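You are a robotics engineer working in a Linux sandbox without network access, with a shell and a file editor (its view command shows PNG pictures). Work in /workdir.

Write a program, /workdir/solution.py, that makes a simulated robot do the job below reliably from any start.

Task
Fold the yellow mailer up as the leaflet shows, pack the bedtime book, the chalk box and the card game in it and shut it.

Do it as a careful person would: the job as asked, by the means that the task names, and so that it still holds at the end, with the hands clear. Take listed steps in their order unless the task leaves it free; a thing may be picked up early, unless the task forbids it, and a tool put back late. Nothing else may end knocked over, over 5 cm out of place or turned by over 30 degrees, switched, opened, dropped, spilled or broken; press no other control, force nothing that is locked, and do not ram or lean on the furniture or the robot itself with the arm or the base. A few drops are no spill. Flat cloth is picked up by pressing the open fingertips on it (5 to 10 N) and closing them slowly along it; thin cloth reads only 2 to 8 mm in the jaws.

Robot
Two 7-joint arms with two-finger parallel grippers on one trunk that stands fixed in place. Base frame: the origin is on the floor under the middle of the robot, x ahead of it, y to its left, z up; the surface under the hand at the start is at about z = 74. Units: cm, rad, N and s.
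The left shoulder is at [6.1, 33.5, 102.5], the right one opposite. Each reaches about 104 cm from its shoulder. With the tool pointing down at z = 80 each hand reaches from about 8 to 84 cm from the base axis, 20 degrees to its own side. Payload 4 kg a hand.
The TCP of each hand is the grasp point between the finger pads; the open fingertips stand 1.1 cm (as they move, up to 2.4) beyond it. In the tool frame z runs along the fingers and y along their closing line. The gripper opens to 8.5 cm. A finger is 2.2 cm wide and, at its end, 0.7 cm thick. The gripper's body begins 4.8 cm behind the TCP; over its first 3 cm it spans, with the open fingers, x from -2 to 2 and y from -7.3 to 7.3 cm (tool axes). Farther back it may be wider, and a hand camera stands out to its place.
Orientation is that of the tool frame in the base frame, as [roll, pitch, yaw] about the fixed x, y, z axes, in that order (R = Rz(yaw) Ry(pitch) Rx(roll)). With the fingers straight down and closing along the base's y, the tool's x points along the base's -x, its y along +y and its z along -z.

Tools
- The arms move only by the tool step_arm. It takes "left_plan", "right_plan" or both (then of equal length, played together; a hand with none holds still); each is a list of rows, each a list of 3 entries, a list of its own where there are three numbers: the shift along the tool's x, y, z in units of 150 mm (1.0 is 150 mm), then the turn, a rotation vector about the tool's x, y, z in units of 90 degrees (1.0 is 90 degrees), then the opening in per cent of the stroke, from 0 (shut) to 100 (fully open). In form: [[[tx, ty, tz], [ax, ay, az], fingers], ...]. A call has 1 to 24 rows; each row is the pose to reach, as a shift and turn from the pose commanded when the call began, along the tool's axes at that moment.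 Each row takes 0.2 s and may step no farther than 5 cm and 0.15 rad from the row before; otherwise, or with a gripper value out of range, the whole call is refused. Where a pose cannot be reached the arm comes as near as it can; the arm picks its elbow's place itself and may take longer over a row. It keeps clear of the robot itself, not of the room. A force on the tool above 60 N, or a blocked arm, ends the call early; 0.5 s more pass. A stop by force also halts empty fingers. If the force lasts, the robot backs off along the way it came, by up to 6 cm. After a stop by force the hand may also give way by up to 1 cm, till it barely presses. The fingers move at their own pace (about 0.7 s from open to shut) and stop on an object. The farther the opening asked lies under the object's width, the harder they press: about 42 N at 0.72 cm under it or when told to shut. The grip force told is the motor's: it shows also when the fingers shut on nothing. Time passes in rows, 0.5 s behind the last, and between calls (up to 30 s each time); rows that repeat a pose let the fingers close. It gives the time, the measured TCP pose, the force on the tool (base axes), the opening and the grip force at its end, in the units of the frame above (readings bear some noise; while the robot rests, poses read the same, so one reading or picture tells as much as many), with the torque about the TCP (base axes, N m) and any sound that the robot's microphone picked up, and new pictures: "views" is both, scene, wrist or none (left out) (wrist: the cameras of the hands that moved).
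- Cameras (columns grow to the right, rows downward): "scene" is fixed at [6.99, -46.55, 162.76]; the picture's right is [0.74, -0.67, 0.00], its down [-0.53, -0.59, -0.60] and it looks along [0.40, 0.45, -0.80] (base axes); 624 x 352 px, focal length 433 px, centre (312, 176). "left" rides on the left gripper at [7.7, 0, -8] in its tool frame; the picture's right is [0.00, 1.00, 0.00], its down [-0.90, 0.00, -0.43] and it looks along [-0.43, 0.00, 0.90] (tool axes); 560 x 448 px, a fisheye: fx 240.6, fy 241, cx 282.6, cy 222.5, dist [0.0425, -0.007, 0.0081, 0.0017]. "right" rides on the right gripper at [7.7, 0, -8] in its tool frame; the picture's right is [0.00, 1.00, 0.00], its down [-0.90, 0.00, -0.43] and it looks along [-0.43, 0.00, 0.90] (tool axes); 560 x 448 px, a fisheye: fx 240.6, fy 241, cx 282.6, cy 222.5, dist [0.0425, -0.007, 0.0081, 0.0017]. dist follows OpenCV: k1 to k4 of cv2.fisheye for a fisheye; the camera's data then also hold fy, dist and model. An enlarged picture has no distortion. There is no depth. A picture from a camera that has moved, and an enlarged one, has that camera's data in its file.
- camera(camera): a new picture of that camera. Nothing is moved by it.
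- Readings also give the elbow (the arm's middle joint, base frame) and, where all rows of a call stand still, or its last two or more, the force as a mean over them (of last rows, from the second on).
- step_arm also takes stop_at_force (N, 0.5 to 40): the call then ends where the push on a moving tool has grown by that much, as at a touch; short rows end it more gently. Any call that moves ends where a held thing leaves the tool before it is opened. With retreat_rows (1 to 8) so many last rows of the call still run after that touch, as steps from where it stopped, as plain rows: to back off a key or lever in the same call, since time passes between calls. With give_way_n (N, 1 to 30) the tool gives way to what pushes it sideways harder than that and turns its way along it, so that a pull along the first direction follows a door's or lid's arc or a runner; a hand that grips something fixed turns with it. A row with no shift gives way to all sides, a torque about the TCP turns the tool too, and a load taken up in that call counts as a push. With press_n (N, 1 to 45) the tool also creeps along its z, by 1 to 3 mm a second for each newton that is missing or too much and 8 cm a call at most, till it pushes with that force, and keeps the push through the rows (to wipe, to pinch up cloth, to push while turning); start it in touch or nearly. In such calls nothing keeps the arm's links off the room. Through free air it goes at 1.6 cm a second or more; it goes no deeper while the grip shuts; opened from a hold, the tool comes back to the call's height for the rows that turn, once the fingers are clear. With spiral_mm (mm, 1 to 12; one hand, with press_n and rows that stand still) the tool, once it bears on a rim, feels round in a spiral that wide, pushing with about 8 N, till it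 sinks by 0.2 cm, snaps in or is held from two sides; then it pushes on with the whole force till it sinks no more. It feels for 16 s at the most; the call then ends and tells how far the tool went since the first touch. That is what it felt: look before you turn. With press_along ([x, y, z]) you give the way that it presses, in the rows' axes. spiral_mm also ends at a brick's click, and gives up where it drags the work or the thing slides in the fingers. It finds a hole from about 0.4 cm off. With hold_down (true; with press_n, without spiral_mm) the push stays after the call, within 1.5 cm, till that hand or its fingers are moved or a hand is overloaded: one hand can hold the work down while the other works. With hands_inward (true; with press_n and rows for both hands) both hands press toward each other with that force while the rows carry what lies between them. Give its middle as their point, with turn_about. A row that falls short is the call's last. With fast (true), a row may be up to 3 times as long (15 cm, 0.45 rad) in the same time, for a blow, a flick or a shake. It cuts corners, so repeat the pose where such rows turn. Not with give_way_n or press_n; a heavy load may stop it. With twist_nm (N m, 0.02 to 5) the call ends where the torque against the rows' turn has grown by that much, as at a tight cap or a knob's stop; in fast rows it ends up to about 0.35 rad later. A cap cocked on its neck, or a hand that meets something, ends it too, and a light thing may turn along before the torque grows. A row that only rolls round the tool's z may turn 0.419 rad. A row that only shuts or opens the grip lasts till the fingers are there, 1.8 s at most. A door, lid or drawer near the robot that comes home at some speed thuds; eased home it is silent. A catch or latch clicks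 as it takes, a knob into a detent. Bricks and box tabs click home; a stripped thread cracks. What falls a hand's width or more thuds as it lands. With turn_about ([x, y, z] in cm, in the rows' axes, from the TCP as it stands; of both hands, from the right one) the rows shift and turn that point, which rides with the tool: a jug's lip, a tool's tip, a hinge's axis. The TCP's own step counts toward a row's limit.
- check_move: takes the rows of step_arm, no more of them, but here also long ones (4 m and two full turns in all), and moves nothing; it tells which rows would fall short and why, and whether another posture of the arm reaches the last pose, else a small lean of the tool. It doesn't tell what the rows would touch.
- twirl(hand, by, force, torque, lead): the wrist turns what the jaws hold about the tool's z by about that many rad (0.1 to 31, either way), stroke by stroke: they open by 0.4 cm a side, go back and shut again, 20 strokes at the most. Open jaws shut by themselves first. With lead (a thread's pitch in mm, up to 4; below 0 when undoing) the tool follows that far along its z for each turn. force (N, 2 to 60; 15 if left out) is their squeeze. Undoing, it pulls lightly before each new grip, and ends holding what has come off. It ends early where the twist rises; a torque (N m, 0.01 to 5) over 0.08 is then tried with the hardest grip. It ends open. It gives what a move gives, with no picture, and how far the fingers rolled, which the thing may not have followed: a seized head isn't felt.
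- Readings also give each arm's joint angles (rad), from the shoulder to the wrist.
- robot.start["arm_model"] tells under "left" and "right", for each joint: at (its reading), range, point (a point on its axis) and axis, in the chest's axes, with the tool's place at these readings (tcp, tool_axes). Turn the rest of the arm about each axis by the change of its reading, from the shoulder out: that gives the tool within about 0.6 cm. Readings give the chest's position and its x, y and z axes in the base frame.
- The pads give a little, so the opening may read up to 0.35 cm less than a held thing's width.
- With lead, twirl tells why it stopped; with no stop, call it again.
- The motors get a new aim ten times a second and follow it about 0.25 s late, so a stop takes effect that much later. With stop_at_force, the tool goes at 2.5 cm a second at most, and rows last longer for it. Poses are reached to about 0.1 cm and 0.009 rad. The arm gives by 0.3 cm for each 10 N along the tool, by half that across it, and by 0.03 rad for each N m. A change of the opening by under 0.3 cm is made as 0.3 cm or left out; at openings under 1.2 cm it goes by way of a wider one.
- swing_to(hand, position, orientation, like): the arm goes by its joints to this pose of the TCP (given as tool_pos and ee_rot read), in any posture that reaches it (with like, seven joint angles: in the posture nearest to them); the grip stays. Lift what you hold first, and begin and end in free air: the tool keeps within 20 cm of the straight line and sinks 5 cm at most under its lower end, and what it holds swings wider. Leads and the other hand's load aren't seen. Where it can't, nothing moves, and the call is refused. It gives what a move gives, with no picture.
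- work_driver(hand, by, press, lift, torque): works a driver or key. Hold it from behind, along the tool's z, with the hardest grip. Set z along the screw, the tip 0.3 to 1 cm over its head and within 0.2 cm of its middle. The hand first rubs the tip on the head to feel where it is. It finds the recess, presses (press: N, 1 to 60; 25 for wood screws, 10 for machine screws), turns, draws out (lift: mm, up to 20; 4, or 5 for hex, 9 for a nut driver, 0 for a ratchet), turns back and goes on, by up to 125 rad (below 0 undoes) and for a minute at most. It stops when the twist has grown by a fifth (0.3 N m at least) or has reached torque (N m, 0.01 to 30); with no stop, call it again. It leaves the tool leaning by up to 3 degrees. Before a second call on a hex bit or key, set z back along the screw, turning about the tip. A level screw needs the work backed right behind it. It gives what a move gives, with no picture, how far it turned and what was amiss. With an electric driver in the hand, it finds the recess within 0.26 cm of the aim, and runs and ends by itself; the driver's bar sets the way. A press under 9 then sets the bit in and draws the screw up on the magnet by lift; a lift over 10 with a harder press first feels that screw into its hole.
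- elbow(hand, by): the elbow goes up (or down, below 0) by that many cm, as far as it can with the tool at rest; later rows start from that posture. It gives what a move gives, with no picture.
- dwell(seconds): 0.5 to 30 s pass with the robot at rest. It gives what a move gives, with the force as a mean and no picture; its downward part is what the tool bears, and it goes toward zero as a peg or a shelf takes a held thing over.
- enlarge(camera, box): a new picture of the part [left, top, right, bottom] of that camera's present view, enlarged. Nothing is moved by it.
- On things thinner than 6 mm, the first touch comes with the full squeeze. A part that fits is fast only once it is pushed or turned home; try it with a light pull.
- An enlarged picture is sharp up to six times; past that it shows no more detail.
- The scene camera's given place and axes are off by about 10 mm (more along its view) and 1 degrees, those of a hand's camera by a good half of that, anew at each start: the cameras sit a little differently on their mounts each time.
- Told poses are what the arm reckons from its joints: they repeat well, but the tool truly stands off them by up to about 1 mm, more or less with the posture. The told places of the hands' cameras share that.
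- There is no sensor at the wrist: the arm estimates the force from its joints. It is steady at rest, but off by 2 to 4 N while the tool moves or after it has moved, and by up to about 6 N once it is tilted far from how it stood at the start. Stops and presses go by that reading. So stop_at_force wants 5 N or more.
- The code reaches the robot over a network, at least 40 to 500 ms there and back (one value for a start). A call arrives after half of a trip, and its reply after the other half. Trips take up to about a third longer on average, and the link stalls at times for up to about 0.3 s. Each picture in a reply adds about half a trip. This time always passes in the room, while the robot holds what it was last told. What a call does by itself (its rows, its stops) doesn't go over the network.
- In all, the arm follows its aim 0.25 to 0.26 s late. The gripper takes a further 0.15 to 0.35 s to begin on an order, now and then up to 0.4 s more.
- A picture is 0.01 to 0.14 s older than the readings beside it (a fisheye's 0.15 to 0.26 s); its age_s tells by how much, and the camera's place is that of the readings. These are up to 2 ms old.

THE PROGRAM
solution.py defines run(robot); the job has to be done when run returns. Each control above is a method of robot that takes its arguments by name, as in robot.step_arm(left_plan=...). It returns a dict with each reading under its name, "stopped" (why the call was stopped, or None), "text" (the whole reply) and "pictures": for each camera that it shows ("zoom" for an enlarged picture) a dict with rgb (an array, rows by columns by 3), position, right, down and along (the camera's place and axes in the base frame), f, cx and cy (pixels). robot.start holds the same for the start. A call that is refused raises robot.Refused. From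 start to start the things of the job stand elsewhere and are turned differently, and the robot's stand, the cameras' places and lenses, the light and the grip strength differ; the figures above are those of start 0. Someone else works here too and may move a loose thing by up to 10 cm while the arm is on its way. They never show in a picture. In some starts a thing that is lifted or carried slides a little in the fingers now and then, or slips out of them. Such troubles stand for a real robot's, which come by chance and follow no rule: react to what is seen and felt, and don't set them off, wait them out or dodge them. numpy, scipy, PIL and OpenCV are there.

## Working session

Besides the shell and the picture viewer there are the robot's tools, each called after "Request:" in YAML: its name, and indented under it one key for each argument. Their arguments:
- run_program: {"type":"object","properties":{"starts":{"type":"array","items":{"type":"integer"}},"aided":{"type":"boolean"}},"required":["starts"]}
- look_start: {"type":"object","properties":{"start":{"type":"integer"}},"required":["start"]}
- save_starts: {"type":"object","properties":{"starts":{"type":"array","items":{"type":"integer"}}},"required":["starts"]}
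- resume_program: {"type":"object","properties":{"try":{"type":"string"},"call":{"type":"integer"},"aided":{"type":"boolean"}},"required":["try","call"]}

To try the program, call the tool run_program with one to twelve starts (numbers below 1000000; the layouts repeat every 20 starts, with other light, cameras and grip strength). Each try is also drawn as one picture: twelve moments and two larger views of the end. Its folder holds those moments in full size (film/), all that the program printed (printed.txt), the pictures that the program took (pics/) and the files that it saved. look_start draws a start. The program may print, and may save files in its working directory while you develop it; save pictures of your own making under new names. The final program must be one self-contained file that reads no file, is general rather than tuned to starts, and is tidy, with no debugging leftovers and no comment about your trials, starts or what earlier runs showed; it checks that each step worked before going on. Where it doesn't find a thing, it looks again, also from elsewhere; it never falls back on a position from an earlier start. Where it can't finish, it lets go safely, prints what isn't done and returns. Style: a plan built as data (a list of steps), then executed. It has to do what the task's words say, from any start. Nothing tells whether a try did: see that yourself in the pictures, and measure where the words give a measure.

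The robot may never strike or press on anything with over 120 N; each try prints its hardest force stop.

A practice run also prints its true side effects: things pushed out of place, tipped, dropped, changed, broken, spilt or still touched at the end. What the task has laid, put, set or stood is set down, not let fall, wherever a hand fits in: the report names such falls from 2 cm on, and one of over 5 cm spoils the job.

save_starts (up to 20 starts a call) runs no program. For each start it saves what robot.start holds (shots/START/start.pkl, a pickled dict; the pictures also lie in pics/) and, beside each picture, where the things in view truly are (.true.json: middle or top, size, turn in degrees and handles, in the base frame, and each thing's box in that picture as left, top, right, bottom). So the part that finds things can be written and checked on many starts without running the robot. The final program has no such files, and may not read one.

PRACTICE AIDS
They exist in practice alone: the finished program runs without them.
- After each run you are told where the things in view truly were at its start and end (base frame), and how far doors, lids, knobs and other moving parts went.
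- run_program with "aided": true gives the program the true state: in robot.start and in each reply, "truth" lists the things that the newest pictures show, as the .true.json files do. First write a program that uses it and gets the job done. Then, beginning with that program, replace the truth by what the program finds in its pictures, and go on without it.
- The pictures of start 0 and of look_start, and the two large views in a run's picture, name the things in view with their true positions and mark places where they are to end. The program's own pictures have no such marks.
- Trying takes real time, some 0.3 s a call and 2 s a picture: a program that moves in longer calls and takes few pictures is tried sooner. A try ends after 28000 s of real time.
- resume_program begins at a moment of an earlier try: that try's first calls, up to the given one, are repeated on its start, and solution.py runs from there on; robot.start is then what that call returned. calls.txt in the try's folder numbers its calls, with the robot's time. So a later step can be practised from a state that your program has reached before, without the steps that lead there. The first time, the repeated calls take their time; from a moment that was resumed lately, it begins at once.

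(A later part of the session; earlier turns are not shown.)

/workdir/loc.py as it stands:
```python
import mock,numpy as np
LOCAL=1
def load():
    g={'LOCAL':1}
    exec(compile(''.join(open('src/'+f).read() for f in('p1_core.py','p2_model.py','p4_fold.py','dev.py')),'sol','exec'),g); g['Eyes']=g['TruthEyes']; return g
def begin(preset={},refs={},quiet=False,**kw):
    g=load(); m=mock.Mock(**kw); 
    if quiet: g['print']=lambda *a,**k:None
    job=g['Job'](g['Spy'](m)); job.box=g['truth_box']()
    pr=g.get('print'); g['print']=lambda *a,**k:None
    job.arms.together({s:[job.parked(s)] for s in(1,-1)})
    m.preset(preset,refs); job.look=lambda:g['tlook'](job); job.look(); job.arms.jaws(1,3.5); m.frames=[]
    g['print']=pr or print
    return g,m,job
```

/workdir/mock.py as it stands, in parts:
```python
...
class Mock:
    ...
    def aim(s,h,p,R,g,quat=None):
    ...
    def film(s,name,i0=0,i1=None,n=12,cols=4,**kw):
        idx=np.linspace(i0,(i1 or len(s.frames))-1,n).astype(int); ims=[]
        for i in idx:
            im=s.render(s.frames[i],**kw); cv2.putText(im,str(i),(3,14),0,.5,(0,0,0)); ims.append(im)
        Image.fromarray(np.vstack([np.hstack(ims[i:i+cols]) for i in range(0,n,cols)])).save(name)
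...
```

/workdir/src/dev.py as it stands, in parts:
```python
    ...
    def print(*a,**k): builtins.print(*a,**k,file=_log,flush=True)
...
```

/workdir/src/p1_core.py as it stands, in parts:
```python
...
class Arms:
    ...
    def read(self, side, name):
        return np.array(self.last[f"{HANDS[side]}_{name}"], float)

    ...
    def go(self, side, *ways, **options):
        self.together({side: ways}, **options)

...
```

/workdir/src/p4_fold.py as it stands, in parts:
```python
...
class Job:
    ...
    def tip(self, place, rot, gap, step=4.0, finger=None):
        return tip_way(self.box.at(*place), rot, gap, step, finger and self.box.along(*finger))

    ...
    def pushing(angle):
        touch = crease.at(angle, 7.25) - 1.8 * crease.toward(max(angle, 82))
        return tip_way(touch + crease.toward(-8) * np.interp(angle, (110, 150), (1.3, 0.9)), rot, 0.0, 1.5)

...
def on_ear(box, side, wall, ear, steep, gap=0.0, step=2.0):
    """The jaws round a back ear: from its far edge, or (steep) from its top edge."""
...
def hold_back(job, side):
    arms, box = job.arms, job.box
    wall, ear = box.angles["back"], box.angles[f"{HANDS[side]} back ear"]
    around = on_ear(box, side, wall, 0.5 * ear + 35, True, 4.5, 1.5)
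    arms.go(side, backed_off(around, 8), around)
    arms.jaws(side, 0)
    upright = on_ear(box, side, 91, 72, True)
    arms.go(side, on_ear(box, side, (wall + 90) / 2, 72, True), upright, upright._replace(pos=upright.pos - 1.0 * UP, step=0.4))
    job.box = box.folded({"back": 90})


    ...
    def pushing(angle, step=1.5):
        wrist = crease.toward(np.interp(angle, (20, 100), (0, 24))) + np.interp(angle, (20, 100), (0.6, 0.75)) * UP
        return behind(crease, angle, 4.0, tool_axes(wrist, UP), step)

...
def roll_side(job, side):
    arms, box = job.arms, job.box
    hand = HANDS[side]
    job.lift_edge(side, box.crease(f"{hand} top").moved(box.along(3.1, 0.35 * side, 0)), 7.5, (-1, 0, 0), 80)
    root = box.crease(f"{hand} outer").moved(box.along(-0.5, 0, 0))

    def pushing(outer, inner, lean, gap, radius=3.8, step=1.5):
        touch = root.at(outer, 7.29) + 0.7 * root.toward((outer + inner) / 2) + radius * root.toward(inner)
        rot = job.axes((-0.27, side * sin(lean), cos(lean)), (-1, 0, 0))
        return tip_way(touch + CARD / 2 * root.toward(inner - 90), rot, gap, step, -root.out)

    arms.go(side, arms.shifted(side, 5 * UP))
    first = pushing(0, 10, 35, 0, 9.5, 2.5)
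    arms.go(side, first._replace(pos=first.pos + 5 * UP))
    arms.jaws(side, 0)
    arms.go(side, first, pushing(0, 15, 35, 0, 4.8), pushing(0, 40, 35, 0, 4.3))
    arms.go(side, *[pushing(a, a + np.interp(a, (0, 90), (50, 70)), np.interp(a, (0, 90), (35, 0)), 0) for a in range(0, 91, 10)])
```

View /workdir/pics/m.png

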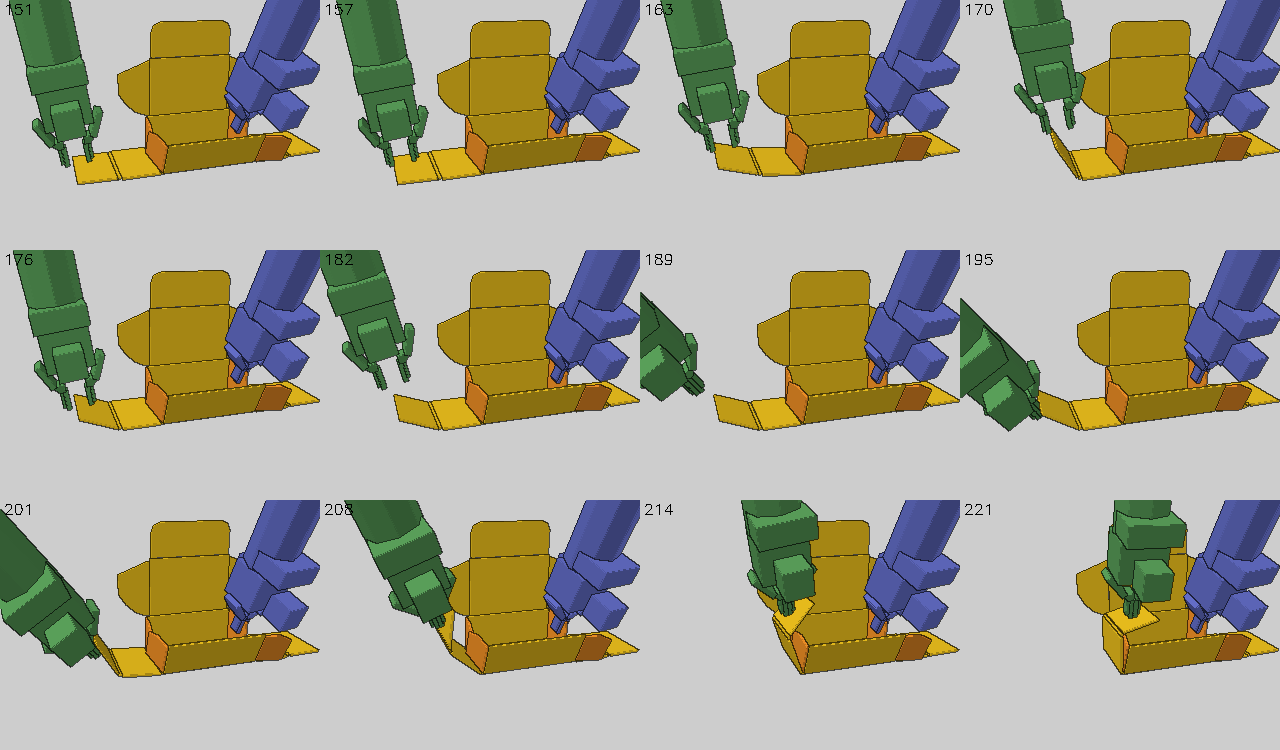

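```bash
cd /workdir && python3 - <<'E'
s=open('src/p4_fold.py').read()
i=s.index('    arms.go(side, *[pushing(a, a + np.interp')
s=s[:i]+'''    arms.go(side, *[pushing(a, a + np.interp(a, (0, 90), (50, 70)), np.interp(a, (0, 90), (35, 0)), np.interp(a, (30, 70), (0, 5))) for a in range(0, 91, 10)])
    arms.go(side, *[pushing(92, inner, 0, gap, 3.8, 0.8) for inner, gap in ((170, 5), (180, 5), (190, 5), (200, 4.6), (210, 4.2), (220, 3.8), (228, 3.4))])
    rot = arms.aim[side].rot
    for gap in (2.6, 1.8, 1.3, 0.8):
        arms.go(side, job.tip((-0.5, side * (10.05 - gap / 2), 4.2), rot, gap), job.tip((-0.5, side * (10.05 - gap / 2), 4.2), rot, gap))
'''
s=s.replace("upright = on_ear(box, side, 91, 72, True)","upright = on_ear(box, side, 87, 72, True)")
open('src/p4_fold.py','w').write(s)
E
cat > t1.py <<'E'
from loc import *
import sys
f=float(sys.argv[1])
g,m,job=begin({'front':f,'left front ear':87,'right front ear':87,'back':55,'right back ear':80,'left back ear':84},{'front':f-7,'back':61})
try:
    g['hold_back'](job,-1); job.look(); i0=len(m.frames); g['roll_side'](job,1)
except g['Failed'] as e: print('FAIL',e)
job.look()
m.film('pics/m.png',n=8,i0=len(m.frames)-32,az=200,el=25,dist=45,at=[0,8,7])
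E
for f in 65 75; do python3 t1.py $f | sed 's/R[ab] pad\/R back ear=[0-9]* //g; s/R outer.R back ear=[0-9]* //' | tail -8; done
```

```text
[17] roll_side:15 t24 L[-4 23 19] g-0.0 e100 (43.3 24.6 0.0 2 t0) b=92 lo=0 lt=0 li=43 rbe=75  #100 Lb step/L inner=30 L outer/L back ear=5 {'left j7': np.float64(2.93)}
[18] roll_side:16 t28 L[0 1 0] g5.0 e130 (42.9 25.6 0.2 3 t1) lfe=85 lbe=87 lo=28 lt=50 li=60  #119 L outer/L back ear=15 Lb step/L inner=38 Lb pad/L inner=2 La pad/L inner=1 
[19] roll_side:17 t30 L[0 2 1] g3.4 e129 (42.8 25.6 0.1 3 t1) lfe=87 lo=15 lt=79 li=72  #129 L outer/L back ear=3 La pad/L inner=2 L back ear/L inner=1 L front ear/L inner=0 
[20] roll_side:20 t31 L[0 0 2] g2.6 e129 (42.8 25.6 0.2 3 t1) lbe=85 lo=5 lt=81 li=76  #133 L outer/L back ear=3 La pad/L inner=2 
[21] roll_side:20 t32 L[0 0 2] g1.8 e129 (42.8 25.6 0.2 3 t1) rfe=85  #137 La pad/L inner=2 L outer/L back ear=4 
[22] roll_side:20 t33 L[0 0 2] g1.3 e130 (42.8 25.6 0.1 3 t1) lo=3  #141 La pad/L inner=2 L outer/L back ear=3 
[23] roll_side:20 t33 L[0 0 2] g0.8 e130 (42.8 25.6 0.1 3 t1) lo=-1 lt=79  #145 La pad/L inner=2 
LOOK (42.8 25.6 3.3) f=64 b=92 lfe=87 lbe=84 lt=79 li=77 rfe=85 rbe=75
[17] roll_side:15 t24 L[0 1 0] g-0.0 e100 (43.1 25.8 0.2 1 t1) lo=1 lt=18 li=32  #100 Lb step/L inner=1 Lb fol/L inner=1 {'left j7': np.float64(2.94)}
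[18] roll_side:16 t28 L[0 2 1] g5.0 e130 (43.0 25.6 0.2 2 t1) l=-2 lfe=89 lbe=90 lw=-2 lo=88 lt=36 li=44 rbe=74  #119 Lb step/L inner=3 L outer/L back ear=17 Lb pad/L inner=3 L wing/L inner=4 L outer/L front ear=0 L top/L front ear=1 
[19] roll_side:17 t30 L[ 0  1 27] g3.6 e129 (42.9 25.6 0.0 2 t0) lt=23 li=105  #129 L top/L front ear=173 L wing/L inner=3 L outer/L back ear=6 Lb pad/L inner=30 L front ear/L inner=237 La pad/L outer=24 
[20] roll_side:20 t31 L[  0 -10  41] g3.4 e129 (42.9 25.7 0.0 2 t0) lt=20 li=110  #133 L outer/L front ear=9 L top/L front ear=267 L front ear/L inner=417 L wing/L inner=1 L outer/L back ear=1 La pad/L outer=37 Lb pad/L inner=53 back/L inner=1 
[21] roll_side:20 t32 L[  1 -15  40] g3.2 e129 (42.9 25.7 0.0 2 t0)   #137 L outer/L front ear=12 L top/L front ear=274 L front ear/L inner=427 back/L inner=0 L outer/L back ear=0 La pad/L outer=34 Lb pad/L inner=56 
[22] roll_side:20 t33 L[  1 -17  39] g3.1 e130 (42.9 25.8 0.0 1 t0) li=112 rfe=85  #141 L outer/L front ear=14 L top/L front ear=279 L front ear/L inner=427 L outer/L back ear=1 La pad/L outer=28 Lb pad/L inner=57 
[23] roll_side:20 t33 L[  1 -18  39] g3.0 e130 (42.9 25.9 0.0 1 t0) lt=23  #145 L outer/L front ear=15 L top/L front ear=285 L front ear/L inner=425 L outer/L back ear=1 La pad/L outer=23 Lb pad/L inner=58 
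LOOK (42.9 25.9 1.6) f=76 b=91 l=-2 lfe=89 lbe=90 lw=-2 lo=89 lt=23 li=112 rfe=85 rbe=74
```

```bash
cd /workdir && ls -la . src runs && cat build.sh
```

```text
.:
total 120
drwxr-xr-x  7 agent agent  4096 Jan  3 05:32 .
drwxr-xr-x 22 root  root   4096 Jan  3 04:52 ..
-rwxr-xr-x  1 agent agent   148 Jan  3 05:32 build.sh
-rw-r--r--  1 agent agent   421 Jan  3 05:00 cam.py
-rw-r--r--  1 agent agent   382 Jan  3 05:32 e.py
-rw-r--r--  1 agent agent   812 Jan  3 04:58 geo.py
-rwxr-xr-x  1 agent agent   117 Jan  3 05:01 lg
-rw-r--r--  1 agent agent  4621 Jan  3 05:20 lib0.py
-rw-r--r--  1 agent agent   666 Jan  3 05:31 loc.py
-rw-r--r--  1 agent agent 14777 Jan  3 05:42 mock.py
-rw-r--r--  1 agent agent   730 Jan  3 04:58 mont.py
drwxr-xr-x  2 agent agent  4096 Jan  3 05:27 pics
-rw-r--r--  1 agent agent   874 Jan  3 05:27 rect.py
-rw-r--r--  1 agent agent   996 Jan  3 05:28 rect2.py
drwxr-xr-x 20 agent agent  4096 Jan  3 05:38 runs
drwxr-xr-x 22 agent agent  4096 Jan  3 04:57 shots
-rw-r--r--  1 agent agent 17558 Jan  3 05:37 solution.py
drwxr-xr-x  2 agent agent  4096 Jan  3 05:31 src
drwxr-xr-x  3 agent agent  4096 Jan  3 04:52 start0
-rw-r--r--  1 agent agent   405 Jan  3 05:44 t1.py
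-rw-r--r--  1 agent agent   766 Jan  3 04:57 tr.py

runs:
total 80
drwxr-xr-x 20 agent agent 4096 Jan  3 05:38 .
drwxr-xr-x  7 agent agent 4096 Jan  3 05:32 ..
drwxr-xr-x  4 agent agent 4096 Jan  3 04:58 002_start1
drwxr-xr-x  4 agent agent 4096 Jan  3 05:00 003_start9
drwxr-xr-x  4 agent agent 4096 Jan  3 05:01 004_start9
drwxr-xr-x  4 agent agent 4096 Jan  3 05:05 005_start9
drwxr-xr-x  4 agent agent 4096 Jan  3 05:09 006_start9
drwxr-xr-x  4 agent agent 4096 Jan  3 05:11 007_start9
drwxr-xr-x  4 agent agent 4096 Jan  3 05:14 008_start9
drwxr-xr-x  4 agent agent 4096 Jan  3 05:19 009_start10
drwxr-xr-x  4 agent agent 4096 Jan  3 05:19 009_start6
drwxr-xr-x  4 agent agent 4096 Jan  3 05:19 009_start9
drwxr-xr-x  4 agent agent 4096 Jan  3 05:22 010_start10
drwxr-xr-x  4 agent agent 4096 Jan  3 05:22 010_start9
drwxr-xr-x  4 agent agent 4096 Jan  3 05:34 011_start9
drwxr-xr-x  4 agent agent 4096 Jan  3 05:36 012_start1
drwxr-xr-x  4 agent agent 4096 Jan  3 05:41 013_start1
drwxr-xr-x  4 agent agent 4096 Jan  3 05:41 013_start14
drwxr-xr-x  4 agent agent 4096 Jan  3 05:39 013_start4
drwxr-xr-x  4 agent agent 4096 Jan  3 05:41 013_start9

src:
total 36
drwxr-xr-x 2 agent agent 4096 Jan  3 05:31 .
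drwxr-xr-x 7 agent agent 4096 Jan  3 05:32 ..
-rw-r--r-- 1 agent agent 2906 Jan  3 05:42 dev.py
-rw-r--r-- 1 agent agent 5255 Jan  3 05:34 p1_core.py
-rw-r--r-- 1 agent agent 3864 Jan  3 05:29 p2_model.py
-rw-r--r-- 1 agent agent 9287 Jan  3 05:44 p4_fold.py
#!/bin/sh
# dev build: build.sh main.py
cat src/p1_core.py src/p2_model.py src/p3*.py src/p4*.py src/p5*.py src/dev.py $1 2>/dev/null > solution.py
```

```bash
cd /workdir && cat src/p1_core.py src/p2_model.py
```

```text
"""Fold the yellow mailer as its leaflet shows, pack the three gifts and shut it."""
import re
from collections import namedtuple

import cv2
import numpy as np
from scipy.optimize import least_squares
from scipy.spatial.transform import Rotation

HANDS = {1: "left", -1: "right"}  # a side is +1 (left) or -1 (right)
LEFT, RIGHT = 1, -1
OPEN = 8.5
UP = np.array([0.0, 0.0, 1.0])


class Failed(Exception):
    """A step did not come out as it should."""


# ---------------------------------------------------------------- geometry

def vec(*values):
    return np.array(values, float)


def unit(v):
    return np.asarray(v, float) / np.linalg.norm(v)


def cos(degrees):
    return np.cos(np.radians(degrees))


def sin(degrees):
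    return np.sin(np.radians(degrees))


def turn(axis, degrees):
    return cv2.Rodrigues(unit(axis) * np.radians(degrees))[0]


def tool_axes(wrist, camera):
    """Orientation of a hand whose wrist and camera lie in these directions from its fingers."""
    z = -unit(wrist)
    x = unit(camera - z * (z @ camera))
    return np.column_stack([x, np.cross(z, x), z])


def tip_reach(gap):
    """How far the fingertips stand beyond the TCP: they swing on links as the jaws open."""
    return np.sqrt(5.715 ** 2 - (gap / 2 - 0.55) ** 2) - 3.27


# ---------------------------------------------------------------- arms

Way = namedtuple("Way", "pos rot gap step")  # a TCP pose, the jaws' gap, cm per row to get there


def tip_way(point, rot, gap, step=4.0, finger=None):
    """Put the fingertips' middle at a point, or the pad of the finger that lies toward `finger`."""
    side = 0.0 if finger is None else np.sign(rot[:, 1] @ finger)
    return Way(point - rot @ vec(0, side * gap / 2, tip_reach(gap)), rot, gap, step)


class Arms:
    """Moves the hands through waypoints and keeps their latest readings."""

    def __init__(self, robot):
        self.robot = robot
        self.last = robot.start
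        self.aim = {}
        for side in HANDS:
            self.resync(side, min(self.gap(side), OPEN))

    def read(self, side, name):
        return np.array(self.last[f"{HANDS[side]}_{name}"], float)

    def gap(self, side):
        return float(self.read(side, "finger_gap"))

    def resync(self, side, gap):
        rot = Rotation.from_euler("xyz", self.read(side, "ee_rot")).as_matrix()
        self.aim[side] = Way(self.read(side, "tool_pos"), rot, gap, 4.0)

    def rows(self, side, ways):
        rows, at = [], self.aim[side]
        for way in ways:
            twist = Rotation.from_matrix(at.rot.T @ way.rot).as_rotvec()
            count = max(1, int(np.ceil(np.linalg.norm(way.pos - at.pos) / way.step - 1e-6)),
                        int(np.ceil(np.linalg.norm(twist) / 0.14)))
            for share in np.arange(1, count + 1) / count:
                rows.append(way._replace(pos=at.pos + share * (way.pos - at.pos),
                                         rot=at.rot @ Rotation.from_rotvec(share * twist).as_matrix()))
            at = way
        return rows

    def play(self, plans, options):
        """One call of step_arm with these rows for each side."""
        call = dict(options)
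        for side, rows in plans.items():
            at = self.aim[side]
            call[f"{HANDS[side]}_plan"] = [
                [(at.rot.T @ (row.pos - at.pos) / 15).tolist(),
                 (Rotation.from_matrix(at.rot.T @ row.rot).as_rotvec() / (np.pi / 2)).tolist(),
                 float(np.clip(100 * row.gap / OPEN, 0, 100))] for row in rows]
        self.last = self.robot.step_arm(**call)
        whole = True
        for side, rows in plans.items():
            self.aim[side] = rows[-1]
            if self.last["stopped"] or f"{HANDS[side]} hand out of reach" in self.last["text"]:
                self.resync(side, rows[-1].gap)
                whole = False
        return whole

    def move(self, paths, carrying=False, **options):
        """Play {side: waypoints} together. Returns False if the robot stopped short.

        The robot also stops when a flap that the fingers merely touched leaves them;
        unless something is being carried, the path then goes on from that row."""
        while any(paths.values()):
            paths = {side: self.rows(side, ways) for side, ways in paths.items() if ways}
            done = min(24, max(len(rows) for rows in paths.values()))
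            if not self.play({side: (rows + [rows[-1]] * 24)[:done] for side, rows in paths.items()}, options):
                let_go = re.search(r"row (\d+).*left the tool", self.last["stopped"] or "")
                if carrying or not let_go:
                    return False
                done = int(let_go.group(1)) - 1
            paths = {side: rows[done:] for side, rows in paths.items()}
        return True

    def go(self, side, *ways, **options):
        self.together({side: ways}, **options)

    def together(self, paths, **options):
        if not self.move(paths, **options):
            raise Failed(self.last["stopped"] or "a pose was out of reach")

    def jaws(self, side, gap):
        self.go(side, self.aim[side]._replace(gap=gap))

    def shifted(self, side, shift, step=4.0):
        return self.aim[side]._replace(pos=self.aim[side].pos + shift, step=step)


# ---------------------------------------------------------------- the mailer

# The mailer's frame: origin under the middle of its base, u toward the lid, v to the left, z up.
# A panel hangs on its parent by a crease through `hinge` and lies flat in the direction `out`.
Panel = namedtuple("Panel", "parent hinge out outline")
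CARD = 0.3


def mirrored(half):
    return half + [(u, -v) for u, v in reversed(half)]


def blank():
    panels = {
        "base": Panel(None, (0, 0), (1, 0), mirrored([(-6.15, 9.83), (6.15, 9.83)])),
        "front": Panel("base", (-6.15, 0), (-1, 0), mirrored([(-13.4, 9.5), (-6.15, 9.5)])),
        "back": Panel("base", (6.15, 0), (1, 0), mirrored([(6.15, 9.5), (13.45, 9.5)])),
        "lid": Panel("back", (13.45, 0), (1, 0), mirrored([(13.45, 8.7), (25.39, 8.7)])),
        "tuck": Panel("lid", (25.39, 0), (1, 0),
                      mirrored([(25.39, 8.25), (30.3, 8.25), (31.6, 7.75), (32.2, 6.4)])),
    }
    ear = [(6.45, 9.5), (6.45, 15.13), (11.9, 15.13), (13.15, 12.7), (13.15, 9.5)]
    wing = [(13.75, 8.7), (13.95, 10.2), (14.7, 11.8), (16.3, 13.55), (18.5, 15.0), (22.4, 15.0),
            (24.8, 8.7)]
    for side, hand in HANDS.items():
        for name, parent, hinge, outline in [
            ("front ear", "front", (-6.15, 9.5), [(-u, v) for u, v in ear]),
            ("back ear", "back", (6.15, 9.5), ear),
            ("wing", "lid", (13.45, 8.7), wing),
            ("outer", "base", (0, 9.83), [(-6.25, 9.83), (-6.25, 17.12), (6.25, 17.12), (6.25, 9.83)]),
            ("top", f"{hand} outer", (0, 17.12), [(-5.9, 17.12), (-5.9, 17.82), (5.9, 17.82), (5.9, 17.12)]),
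            ("inner", f"{hand} top", (0, 17.82), [(-5.9, 17.82), (-5.65, 24.92), (5.65, 24.92), (5.9, 17.82)]),
        ]:
            panels[f"{hand} {name}"] = Panel(parent, (hinge[0], side * hinge[1]), (0, side),
                                             [(u, side * v) for u, v in outline])
    return panels


PANELS = blank()


class Crease(namedtuple("Crease", "point out up")):
    """A crease in the room: its flap points along `out` when flat and along `up` at 90 degrees."""

    def toward(self, angle):
        return self.out * cos(angle) + self.up * sin(angle)

    def at(self, angle, radius, behind=0.0):
        """A point of the flap at this angle, or `behind` its outer face."""
        return self.point + self.toward(angle) * radius + self.toward(angle - 90) * behind

    def moved(self, shift):
        return self._replace(point=self.point + shift)


class Mailer:
    """Where the mailer lies and how far each crease is folded (degrees)."""

    def __init__(self, origin, yaw, angles=()):
        self.origin, self.yaw = np.array(origin, float), yaw
        self.angles = dict.fromkeys(PANELS, 0.0)
        self.angles.update(angles)

    @property
    def rot(self):
        return turn(UP, self.yaw)

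    def along(self, u, v, z):
        return self.rot @ vec(u, v, z)

    def at(self, u, v, z):
        return self.origin + self.along(u, v, z)

    def folded(self, angles):
        return Mailer(self.origin, self.yaw, {**self.angles, **angles})

    def frames(self):
        """For each panel, the rotation and shift that take its flat points (u, v, 0) into the room."""
        frames = {"base": (self.rot, self.origin + UP * CARD / 2)}
        for name, panel in PANELS.items():
            if panel.parent:
                rot, shift = frames[panel.parent]
                fold = turn((panel.out[1], -panel.out[0], 0), self.angles[name])
                hinge = vec(*panel.hinge, 0)
                frames[name] = (rot @ fold, shift + rot @ (hinge - fold @ hinge))
        return frames

    def crease(self, name):
        panel = PANELS[name]
        rot, shift = self.frames()[panel.parent]
        return Crease(rot @ vec(*panel.hinge, 0) + shift, rot @ vec(*panel.out, 0), rot[:, 2])
```

```bash
cd /workdir && cat src/p4_fold.py src/dev.py loc.py t1.py
```

```text
# ---------------------------------------------------------------- hand movements

class Job:
    """The robot, what it knows of the mailer, and the small moves that the steps are made of."""

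    def __init__(self, robot):
        self.arms = Arms(robot)
        self.eyes = Eyes(robot, self.arms)
        self.box = None

    def axes(self, wrist, camera):
        return tool_axes(self.box.along(*wrist), self.box.along(*camera))

    def tip(self, place, rot, gap, step=4.0, finger=None):
        return tip_way(self.box.at(*place), rot, gap, step, finger and self.box.along(*finger))

    def parked(self, side):
        """Beside and above the mailer, out of every flap's way, with the camera on it."""
        return self.tip((-3, 24 * side, 18), self.axes((0, side * 0.7, 1), (0, -side, 0)), 3.5)

    def withdrawn(self, side, distance, step=2.0):
        return self.arms.shifted(side, -distance * self.arms.aim[side].rot[:, 2], step)

    def press(self, side, u, v, gap, lean):
        """Pin the blank to the table with both fingertips."""
        rot = self.axes((0, side * sin(lean), cos(lean)), (0, -side, 0))
        touch = CARD + 1.1 * sin(lean)
        near = self.tip((u, v, touch + 1), rot, gap, 2.0)
        return [near._replace(pos=near.pos - 8 * rot[:, 2], step=4.0), near,
                self.tip((u, v, touch - 1.3), rot, gap, 0.6)]

    def let_up(self, side):
        up = self.arms.shifted(side, 2.3 * UP, 1.0)
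        return [up, up._replace(pos=up.pos - 8 * up.rot[:, 2], step=3.0)]

    def lift_edge(self, side, crease, length, camera, angle=70):
        """Raise a flap that lies flat: one pad bears on its edge and takes it along by friction."""
        rot = tool_axes(crease.toward(82), self.box.along(*camera))

        def pad(angle, radius, height, step):
            return tip_way(crease.at(angle, radius) + (height - CARD / 2) * UP, rot, 3.5, step, crease.out)

        self.arms.go(side, pad(0, length + 0.9, 7, 4.0), pad(0, length + 0.9, 0.8, 2.5),
                     pad(0, length + 0.9, -0.2, 0.5), pad(0, length - 0.55, -0.2, 0.4))
        self.arms.go(side, pad(5, length - 0.55, -0.2, 0.35), pad(10, length - 0.55, -0.2, 0.35),
                     *[pad(a, length - 0.55 + 0.003 * a, -0.2, 1.5) for a in np.linspace(18, angle, 7)],
                     pad(angle - 20, length, -0.2, 2.0), pad(35, length + 0.3, -0.2, 2.0), pad(10, length + 0.3, 0.1, 1.5))


def backed_off(way, distance):
    return way._replace(pos=way.pos - distance * way.rot[:, 2], step=4.0)


def behind(crease, angle, radius, rot, step=1.5):
    """Shut fingers, turned as given, with their tip touching the flap's outer face."""
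    normal = crease.toward(angle - 90) @ rot
    corners = vec((1.1, 0.75, 0), (0.8, 1.3, -0.5))
    stand_off = max(corners[:, :2] @ abs(normal[:2]) - corners[:, 2] * normal[2])
    return tip_way(crease.at(angle, radius, stand_off + CARD / 2), rot, 0.0, step)


def square(job, goal):
    arms, box = job.arms, job.box
    side = LEFT if box.yaw < 15 else RIGHT

    def on_blank(moved, turned, height, step):
        at = Mailer(box.origin + moved * (goal - box.origin), box.yaw * (1 - turned))
        return tip_way(at.at(0, 17.7 * side, 0.58 + height), tool_axes(at.along(0, -0.27 * side, 1), at.along(0, -1, 0)), OPEN, step)

    arms.go(LEFT, on_blank(0, 0, 12, 4.0), on_blank(0, 0, 1, 3.0), on_blank(0, 0, -0.9, 0.5))
    arms.go(LEFT, on_blank(1, 0, -0.9, 1.5), *[on_blank(1, share, -0.9, 1.5) for share in np.linspace(0, 1, 9)])
    arms.go(LEFT, on_blank(1, 1, 1, 0.5), on_blank(1, 1, 12, 4.0))
    job.box = Mailer(goal, 0)


def raise_front(job):
    arms, box = job.arms, job.box
    crease = box.crease("front").moved(box.along(0, -3.5, 0))
    arms.go(LEFT, *job.press(LEFT, 6, 3, 5.0, 45))
    job.lift_edge(RIGHT, crease, 7.25, (0, 1, 0), 75)
    rot = tool_axes(crease.toward(82), box.along(0, 1, 0))

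    def pushing(angle):
        touch = crease.at(angle, 7.25) - 1.8 * crease.toward(max(angle, 82))
        return tip_way(touch + crease.toward(-8) * np.interp(angle, (110, 150), (1.3, 0.9)), rot, 0.0, 1.5)

    arms.go(RIGHT, arms.shifted(RIGHT, box.along(-0.5, 0, 5)), arms.shifted(RIGHT, box.along(-4, 0, 5)))
    arms.jaws(RIGHT, 0)
    arms.go(RIGHT, *[pushing(a) for a in np.linspace(22, 155, 14)])
    arms.go(RIGHT, *[pushing(a) for a in np.linspace(145, 65, 9)])
    arms.go(RIGHT, job.withdrawn(RIGHT, 8))
    arms.together({LEFT: job.let_up(LEFT) + [job.parked(LEFT)], RIGHT: [job.parked(RIGHT)]})


def on_ear(box, side, wall, ear, steep, gap=0.0, step=2.0):
    """The jaws round a back ear: from its far edge, or (steep) from its top edge."""
    rise = box.crease("back").toward(wall)
    crease = box.folded({"back": wall}).crease(f"{HANDS[side]} back ear")
    if steep:
        rot = tool_axes(0.42 * crease.toward(ear) + rise, crease.toward(ear))
        return tip_way(crease.at(ear, 3.0) + 3.9 * rise, rot, gap, step)
    return tip_way(crease.at(ear, 3.0) + 3.3 * rise, tool_axes(crease.toward(ear) + 0.38 * rise, rise), gap, step)


def raise_back(job):
    arms, box = job.arms, job.box
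    arms.go(LEFT, *job.press(LEFT, 9.6, 3, 3.5, 30))
    job.lift_edge(RIGHT, box.crease("right back ear").moved(box.along(3.2, 0, 0)), 5.63, (1, 0, 0), 80)
    arms.go(RIGHT, on_ear(box, RIGHT, 0, 55, False, 3.5, 1.0))
    arms.jaws(RIGHT, 0)
    arms.go(LEFT, *job.let_up(LEFT), *job.press(LEFT, 0, 17.5, OPEN, 50))
    over = [(wall, np.interp(wall, (0, 20, 90, 140), (55, 42, 0, -16))) for wall in range(7, 141, 7)]
    back = [(wall, np.interp(wall, (56, 90, 140), (20, 0, -16))) for wall in range(133, 55, -7)]
    ear_in = [(56, ear) for ear in (35, 50, 65, 80, 95, 105, 90, 75, 60)]
    arms.go(RIGHT, *[on_ear(box, RIGHT, wall, ear, False) for wall, ear in over + back + ear_in])
    arms.jaws(RIGHT, 3.5)
    arms.go(RIGHT, job.withdrawn(RIGHT, 7))
    arms.together({LEFT: job.let_up(LEFT) + [job.parked(LEFT)], RIGHT: [job.parked(RIGHT)]})


def hold_back(job, side):
    arms, box = job.arms, job.box
    wall, ear = box.angles["back"], box.angles[f"{HANDS[side]} back ear"]
    around = on_ear(box, side, wall, 0.5 * ear + 35, True, 4.5, 1.5)
    arms.go(side, backed_off(around, 8), around)
    arms.jaws(side, 0)
    upright = on_ear(box, side, 87, 72, True)
    arms.go(side, on_ear(box, side, (wall + 90) / 2, 72, True), upright, upright._replace(pos=upright.pos - 1.0 * UP, step=0.4))
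    job.box = box.folded({"back": 90})


def fold_ears(job, side):
    arms, box = job.arms, job.box
    crease = box.crease(f"{HANDS[side]} back ear").moved(3.0 * UP)

    def pushing(angle, step=1.5):
        wrist = crease.toward(np.interp(angle, (20, 100), (0, 24))) + np.interp(angle, (20, 100), (0.6, 0.75)) * UP
        return behind(crease, angle, 4.0, tool_axes(wrist, UP), step)

    first = pushing(-25, 2.5)
    arms.go(side, backed_off(first, 8), first)
    arms.go(side, *[pushing(a) for a in np.linspace(-10, 175, 16)])
    arms.go(side, *[pushing(a) for a in np.linspace(160, 60, 8)])
    arms.go(side, job.withdrawn(side, 9, 3.0))

    crease = box.folded({"front": 90}).crease(f"{HANDS[side]} front ear").moved(4.2 * UP)
    rot = job.axes((0, 0.3 * side, 1), (0, -side, 0))

    def hook(angle, gap=7.0, step=1.5):
        middle = crease.at(angle, 3.8, 1.1 * abs(sin(angle)) + 0.65 * abs(cos(angle)) + CARD / 2)
        return tip_way(middle - 0.65 * crease.up, rot, gap, step, crease.up)

    first = hook(-10)
    first = first._replace(pos=first.pos - 3.5 * crease.up, step=2.5)
    arms.go(side, backed_off(first, 7), first)
    arms.go(side, *[hook(a) for a in np.linspace(-10, 160, 12)])
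    arms.go(side, *[tip_way(crease.at(180, 3.4) + 0.15 * crease.up - max(0, gap - 3) / 2 * crease.up, rot, gap) for gap in (6, 5, 4, 3, 2, 1)])
    arms.jaws(side, 0.8)
    arms.jaws(side, 7)
    arms.go(side, *[hook(a) for a in np.linspace(120, 60, 5)])
    arms.go(side, job.withdrawn(side, 7))


def roll_side(job, side):
    arms, box = job.arms, job.box
    hand = HANDS[side]
    job.lift_edge(side, box.crease(f"{hand} top").moved(box.along(3.1, 0.35 * side, 0)), 7.5, (-1, 0, 0), 80)
    root = box.crease(f"{hand} outer").moved(box.along(-0.5, 0, 0))

    def pushing(outer, inner, lean, gap, radius=3.8, step=1.5):
        touch = root.at(outer, 7.29) + 0.7 * root.toward((outer + inner) / 2) + radius * root.toward(inner)
        rot = job.axes((-0.27, side * sin(lean), cos(lean)), (-1, 0, 0))
        return tip_way(touch + CARD / 2 * root.toward(inner - 90), rot, gap, step, -root.out)

    arms.go(side, arms.shifted(side, 5 * UP))
    first = pushing(0, 10, 35, 0, 9.5, 2.5)
    arms.go(side, first._replace(pos=first.pos + 5 * UP))
    arms.jaws(side, 0)
    arms.go(side, first, pushing(0, 15, 35, 0, 4.8), pushing(0, 40, 35, 0, 4.3))
    arms.go(side, *[pushing(a, a + np.interp(a, (0, 90), (50, 70)), np.interp(a, (0, 90), (35, 0)), np.interp(a, (30, 70), (0, 5))) for a in range(0, 91, 10)])
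    arms.go(side, *[pushing(92, inner, 0, gap, 3.8, 0.8) for inner, gap in ((170, 5), (180, 5), (190, 5), (200, 4.6), (210, 4.2), (220, 3.8), (228, 3.4))])
    rot = arms.aim[side].rot
    for gap in (2.6, 1.8, 1.3, 0.8):
        arms.go(side, job.tip((-0.5, side * (10.05 - gap / 2), 4.2), rot, gap), job.tip((-0.5, side * (10.05 - gap / 2), 4.2), rot, gap))


# ---------------------------------------------------------------- DEV
import builtins
np.set_printoptions(precision=1,suppress=True,linewidth=200)
if 'LOCAL' not in globals():
    _log=open('log.txt','w')
    def print(*a,**k): builtins.print(*a,**k,file=_log,flush=True)
def _short(n): return n.replace('yellow mailer ','').replace('lid wing','wing').replace('wall top','top').replace(' wall','').replace(' flap','')
_T={}
def truth_update(r):
    for x in r.get('truth') or []: _T[x['name']]=x
    return {x['name']:x for x in r.get('truth') or []}
def truth_box():
    m=_T['yellow mailer']
    return Mailer((*m['centre'][:2],74.0),(m['yaw']+90+90)%180-90,{_short(k):x['now'] for k,x in _T.items() if 'now' in x and k.startswith('yellow')})
def box_text(b):
    return '(%.1f %.1f %.1f) '%(*b.origin[:2],b.yaw)+' '.join('%s=%d'%(''.join(w[0] for w in k.split()),round(v)) for k,v in b.angles.items() if abs(v)>1.5)
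_prev={}
class Spy:
    def __init__(s,r): s.r=r; s.n=0; s.start=r.start; s.Refused=r.Refused; truth_update(r.start)
    def __getattr__(s,name):
        def call(**k):
            import sys
            r=getattr(s.r,name)(**k); s.n+=1; t=truth_update(r)
            if name=='step_arm':
                f=sys._getframe(1)
                while f.f_code.co_name in('play','move','go','together','jaws'): f=f.f_back
                now={''.join(w[0] for w in _short(k).split()):x['now'] for k,x in t.items() if 'now' in x}
                m=_T['yellow mailer']
                for w,e in(('back',1),('front',-1)):
                    x=t.get('yellow mailer right %s ear'%w) or t.get('yellow mailer left %s ear'%w)
                    if x and w[0] not in now:
                        d=turn(UP,m['yaw']+90).T@x['axis']*(e if 'left' in x['name'] else -e); now[w[0]]=(np.degrees(np.arctan2(d[2],e*d[0]))+30)%360-30
                ch=' '.join('%s=%d'%(k,v) for k,v in now.items() if abs(v-_prev.get(k,0))>1.5)
                _prev.update({k:v for k,v in now.items() if abs(v-_prev.get(k,0))>1.5}); m=t.get('yellow mailer')
                extra=[l for l in r['text'].split('\n') if l and not l.startswith(('left_','right_','chest','clock')) and 'joints allow' not in l]
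                print('[%d] %s:%d t%.0f'%(s.n,f.f_code.co_name,f.f_lineno-f.f_code.co_firstlineno,r['clock']),*['%s%s g%.1f e%d'%(h[0].upper(),np.round(r[h+'_force']).astype(int),r[h+'_finger_gap'],r[h+'_elbow'][2]) for h in('left','right') if h+'_plan' in k],
                      '(%.1f %.1f %.1f %d t%d)'%(*m['centre'][:2],m['centre'][2]-74.1,m['yaw']+90,m['tilt']) if m else '',ch,extra or '',s.r.report() if hasattr(s.r,'report') and 'LOCAL' in globals() else '')
            return r
        return call
class TruthEyes:
    def __init__(s,robot,arms): s.robot=robot
def tlook(job):
    [job.arms.robot.camera(camera=c) for c in('left','right','scene')]; job.box=truth_box(); print('LOOK',box_text(job.box))
import mock,numpy as np
LOCAL=1
def load():
    g={'LOCAL':1}
    exec(compile(''.join(open('src/'+f).read() for f in('p1_core.py','p2_model.py','p4_fold.py','dev.py')),'sol','exec'),g); g['Eyes']=g['TruthEyes']; return g
def begin(preset={},refs={},quiet=False,**kw):
    g=load(); m=mock.Mock(**kw); 
    if quiet: g['print']=lambda *a,**k:None
    job=g['Job'](g['Spy'](m)); job.box=g['truth_box']()
    pr=g.get('print'); g['print']=lambda *a,**k:None
    job.arms.together({s:[job.parked(s)] for s in(1,-1)})
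    m.preset(preset,refs); job.look=lambda:g['tlook'](job); job.look(); job.arms.jaws(1,3.5); m.frames=[]
    g['print']=pr or print
    return g,m,job
from loc import *
import sys
f=float(sys.argv[1])
g,m,job=begin({'front':f,'left front ear':87,'right front ear':87,'back':55,'right back ear':80,'left back ear':84},{'front':f-7,'back':61})
try:
    g['hold_back'](job,-1); job.look(); i0=len(m.frames); g['roll_side'](job,1)
except g['Failed'] as e: print('FAIL',e)
job.look()
m.film('pics/m.png',n=8,i0=len(m.frames)-32,az=200,el=25,dist=45,at=[0,8,7])
```

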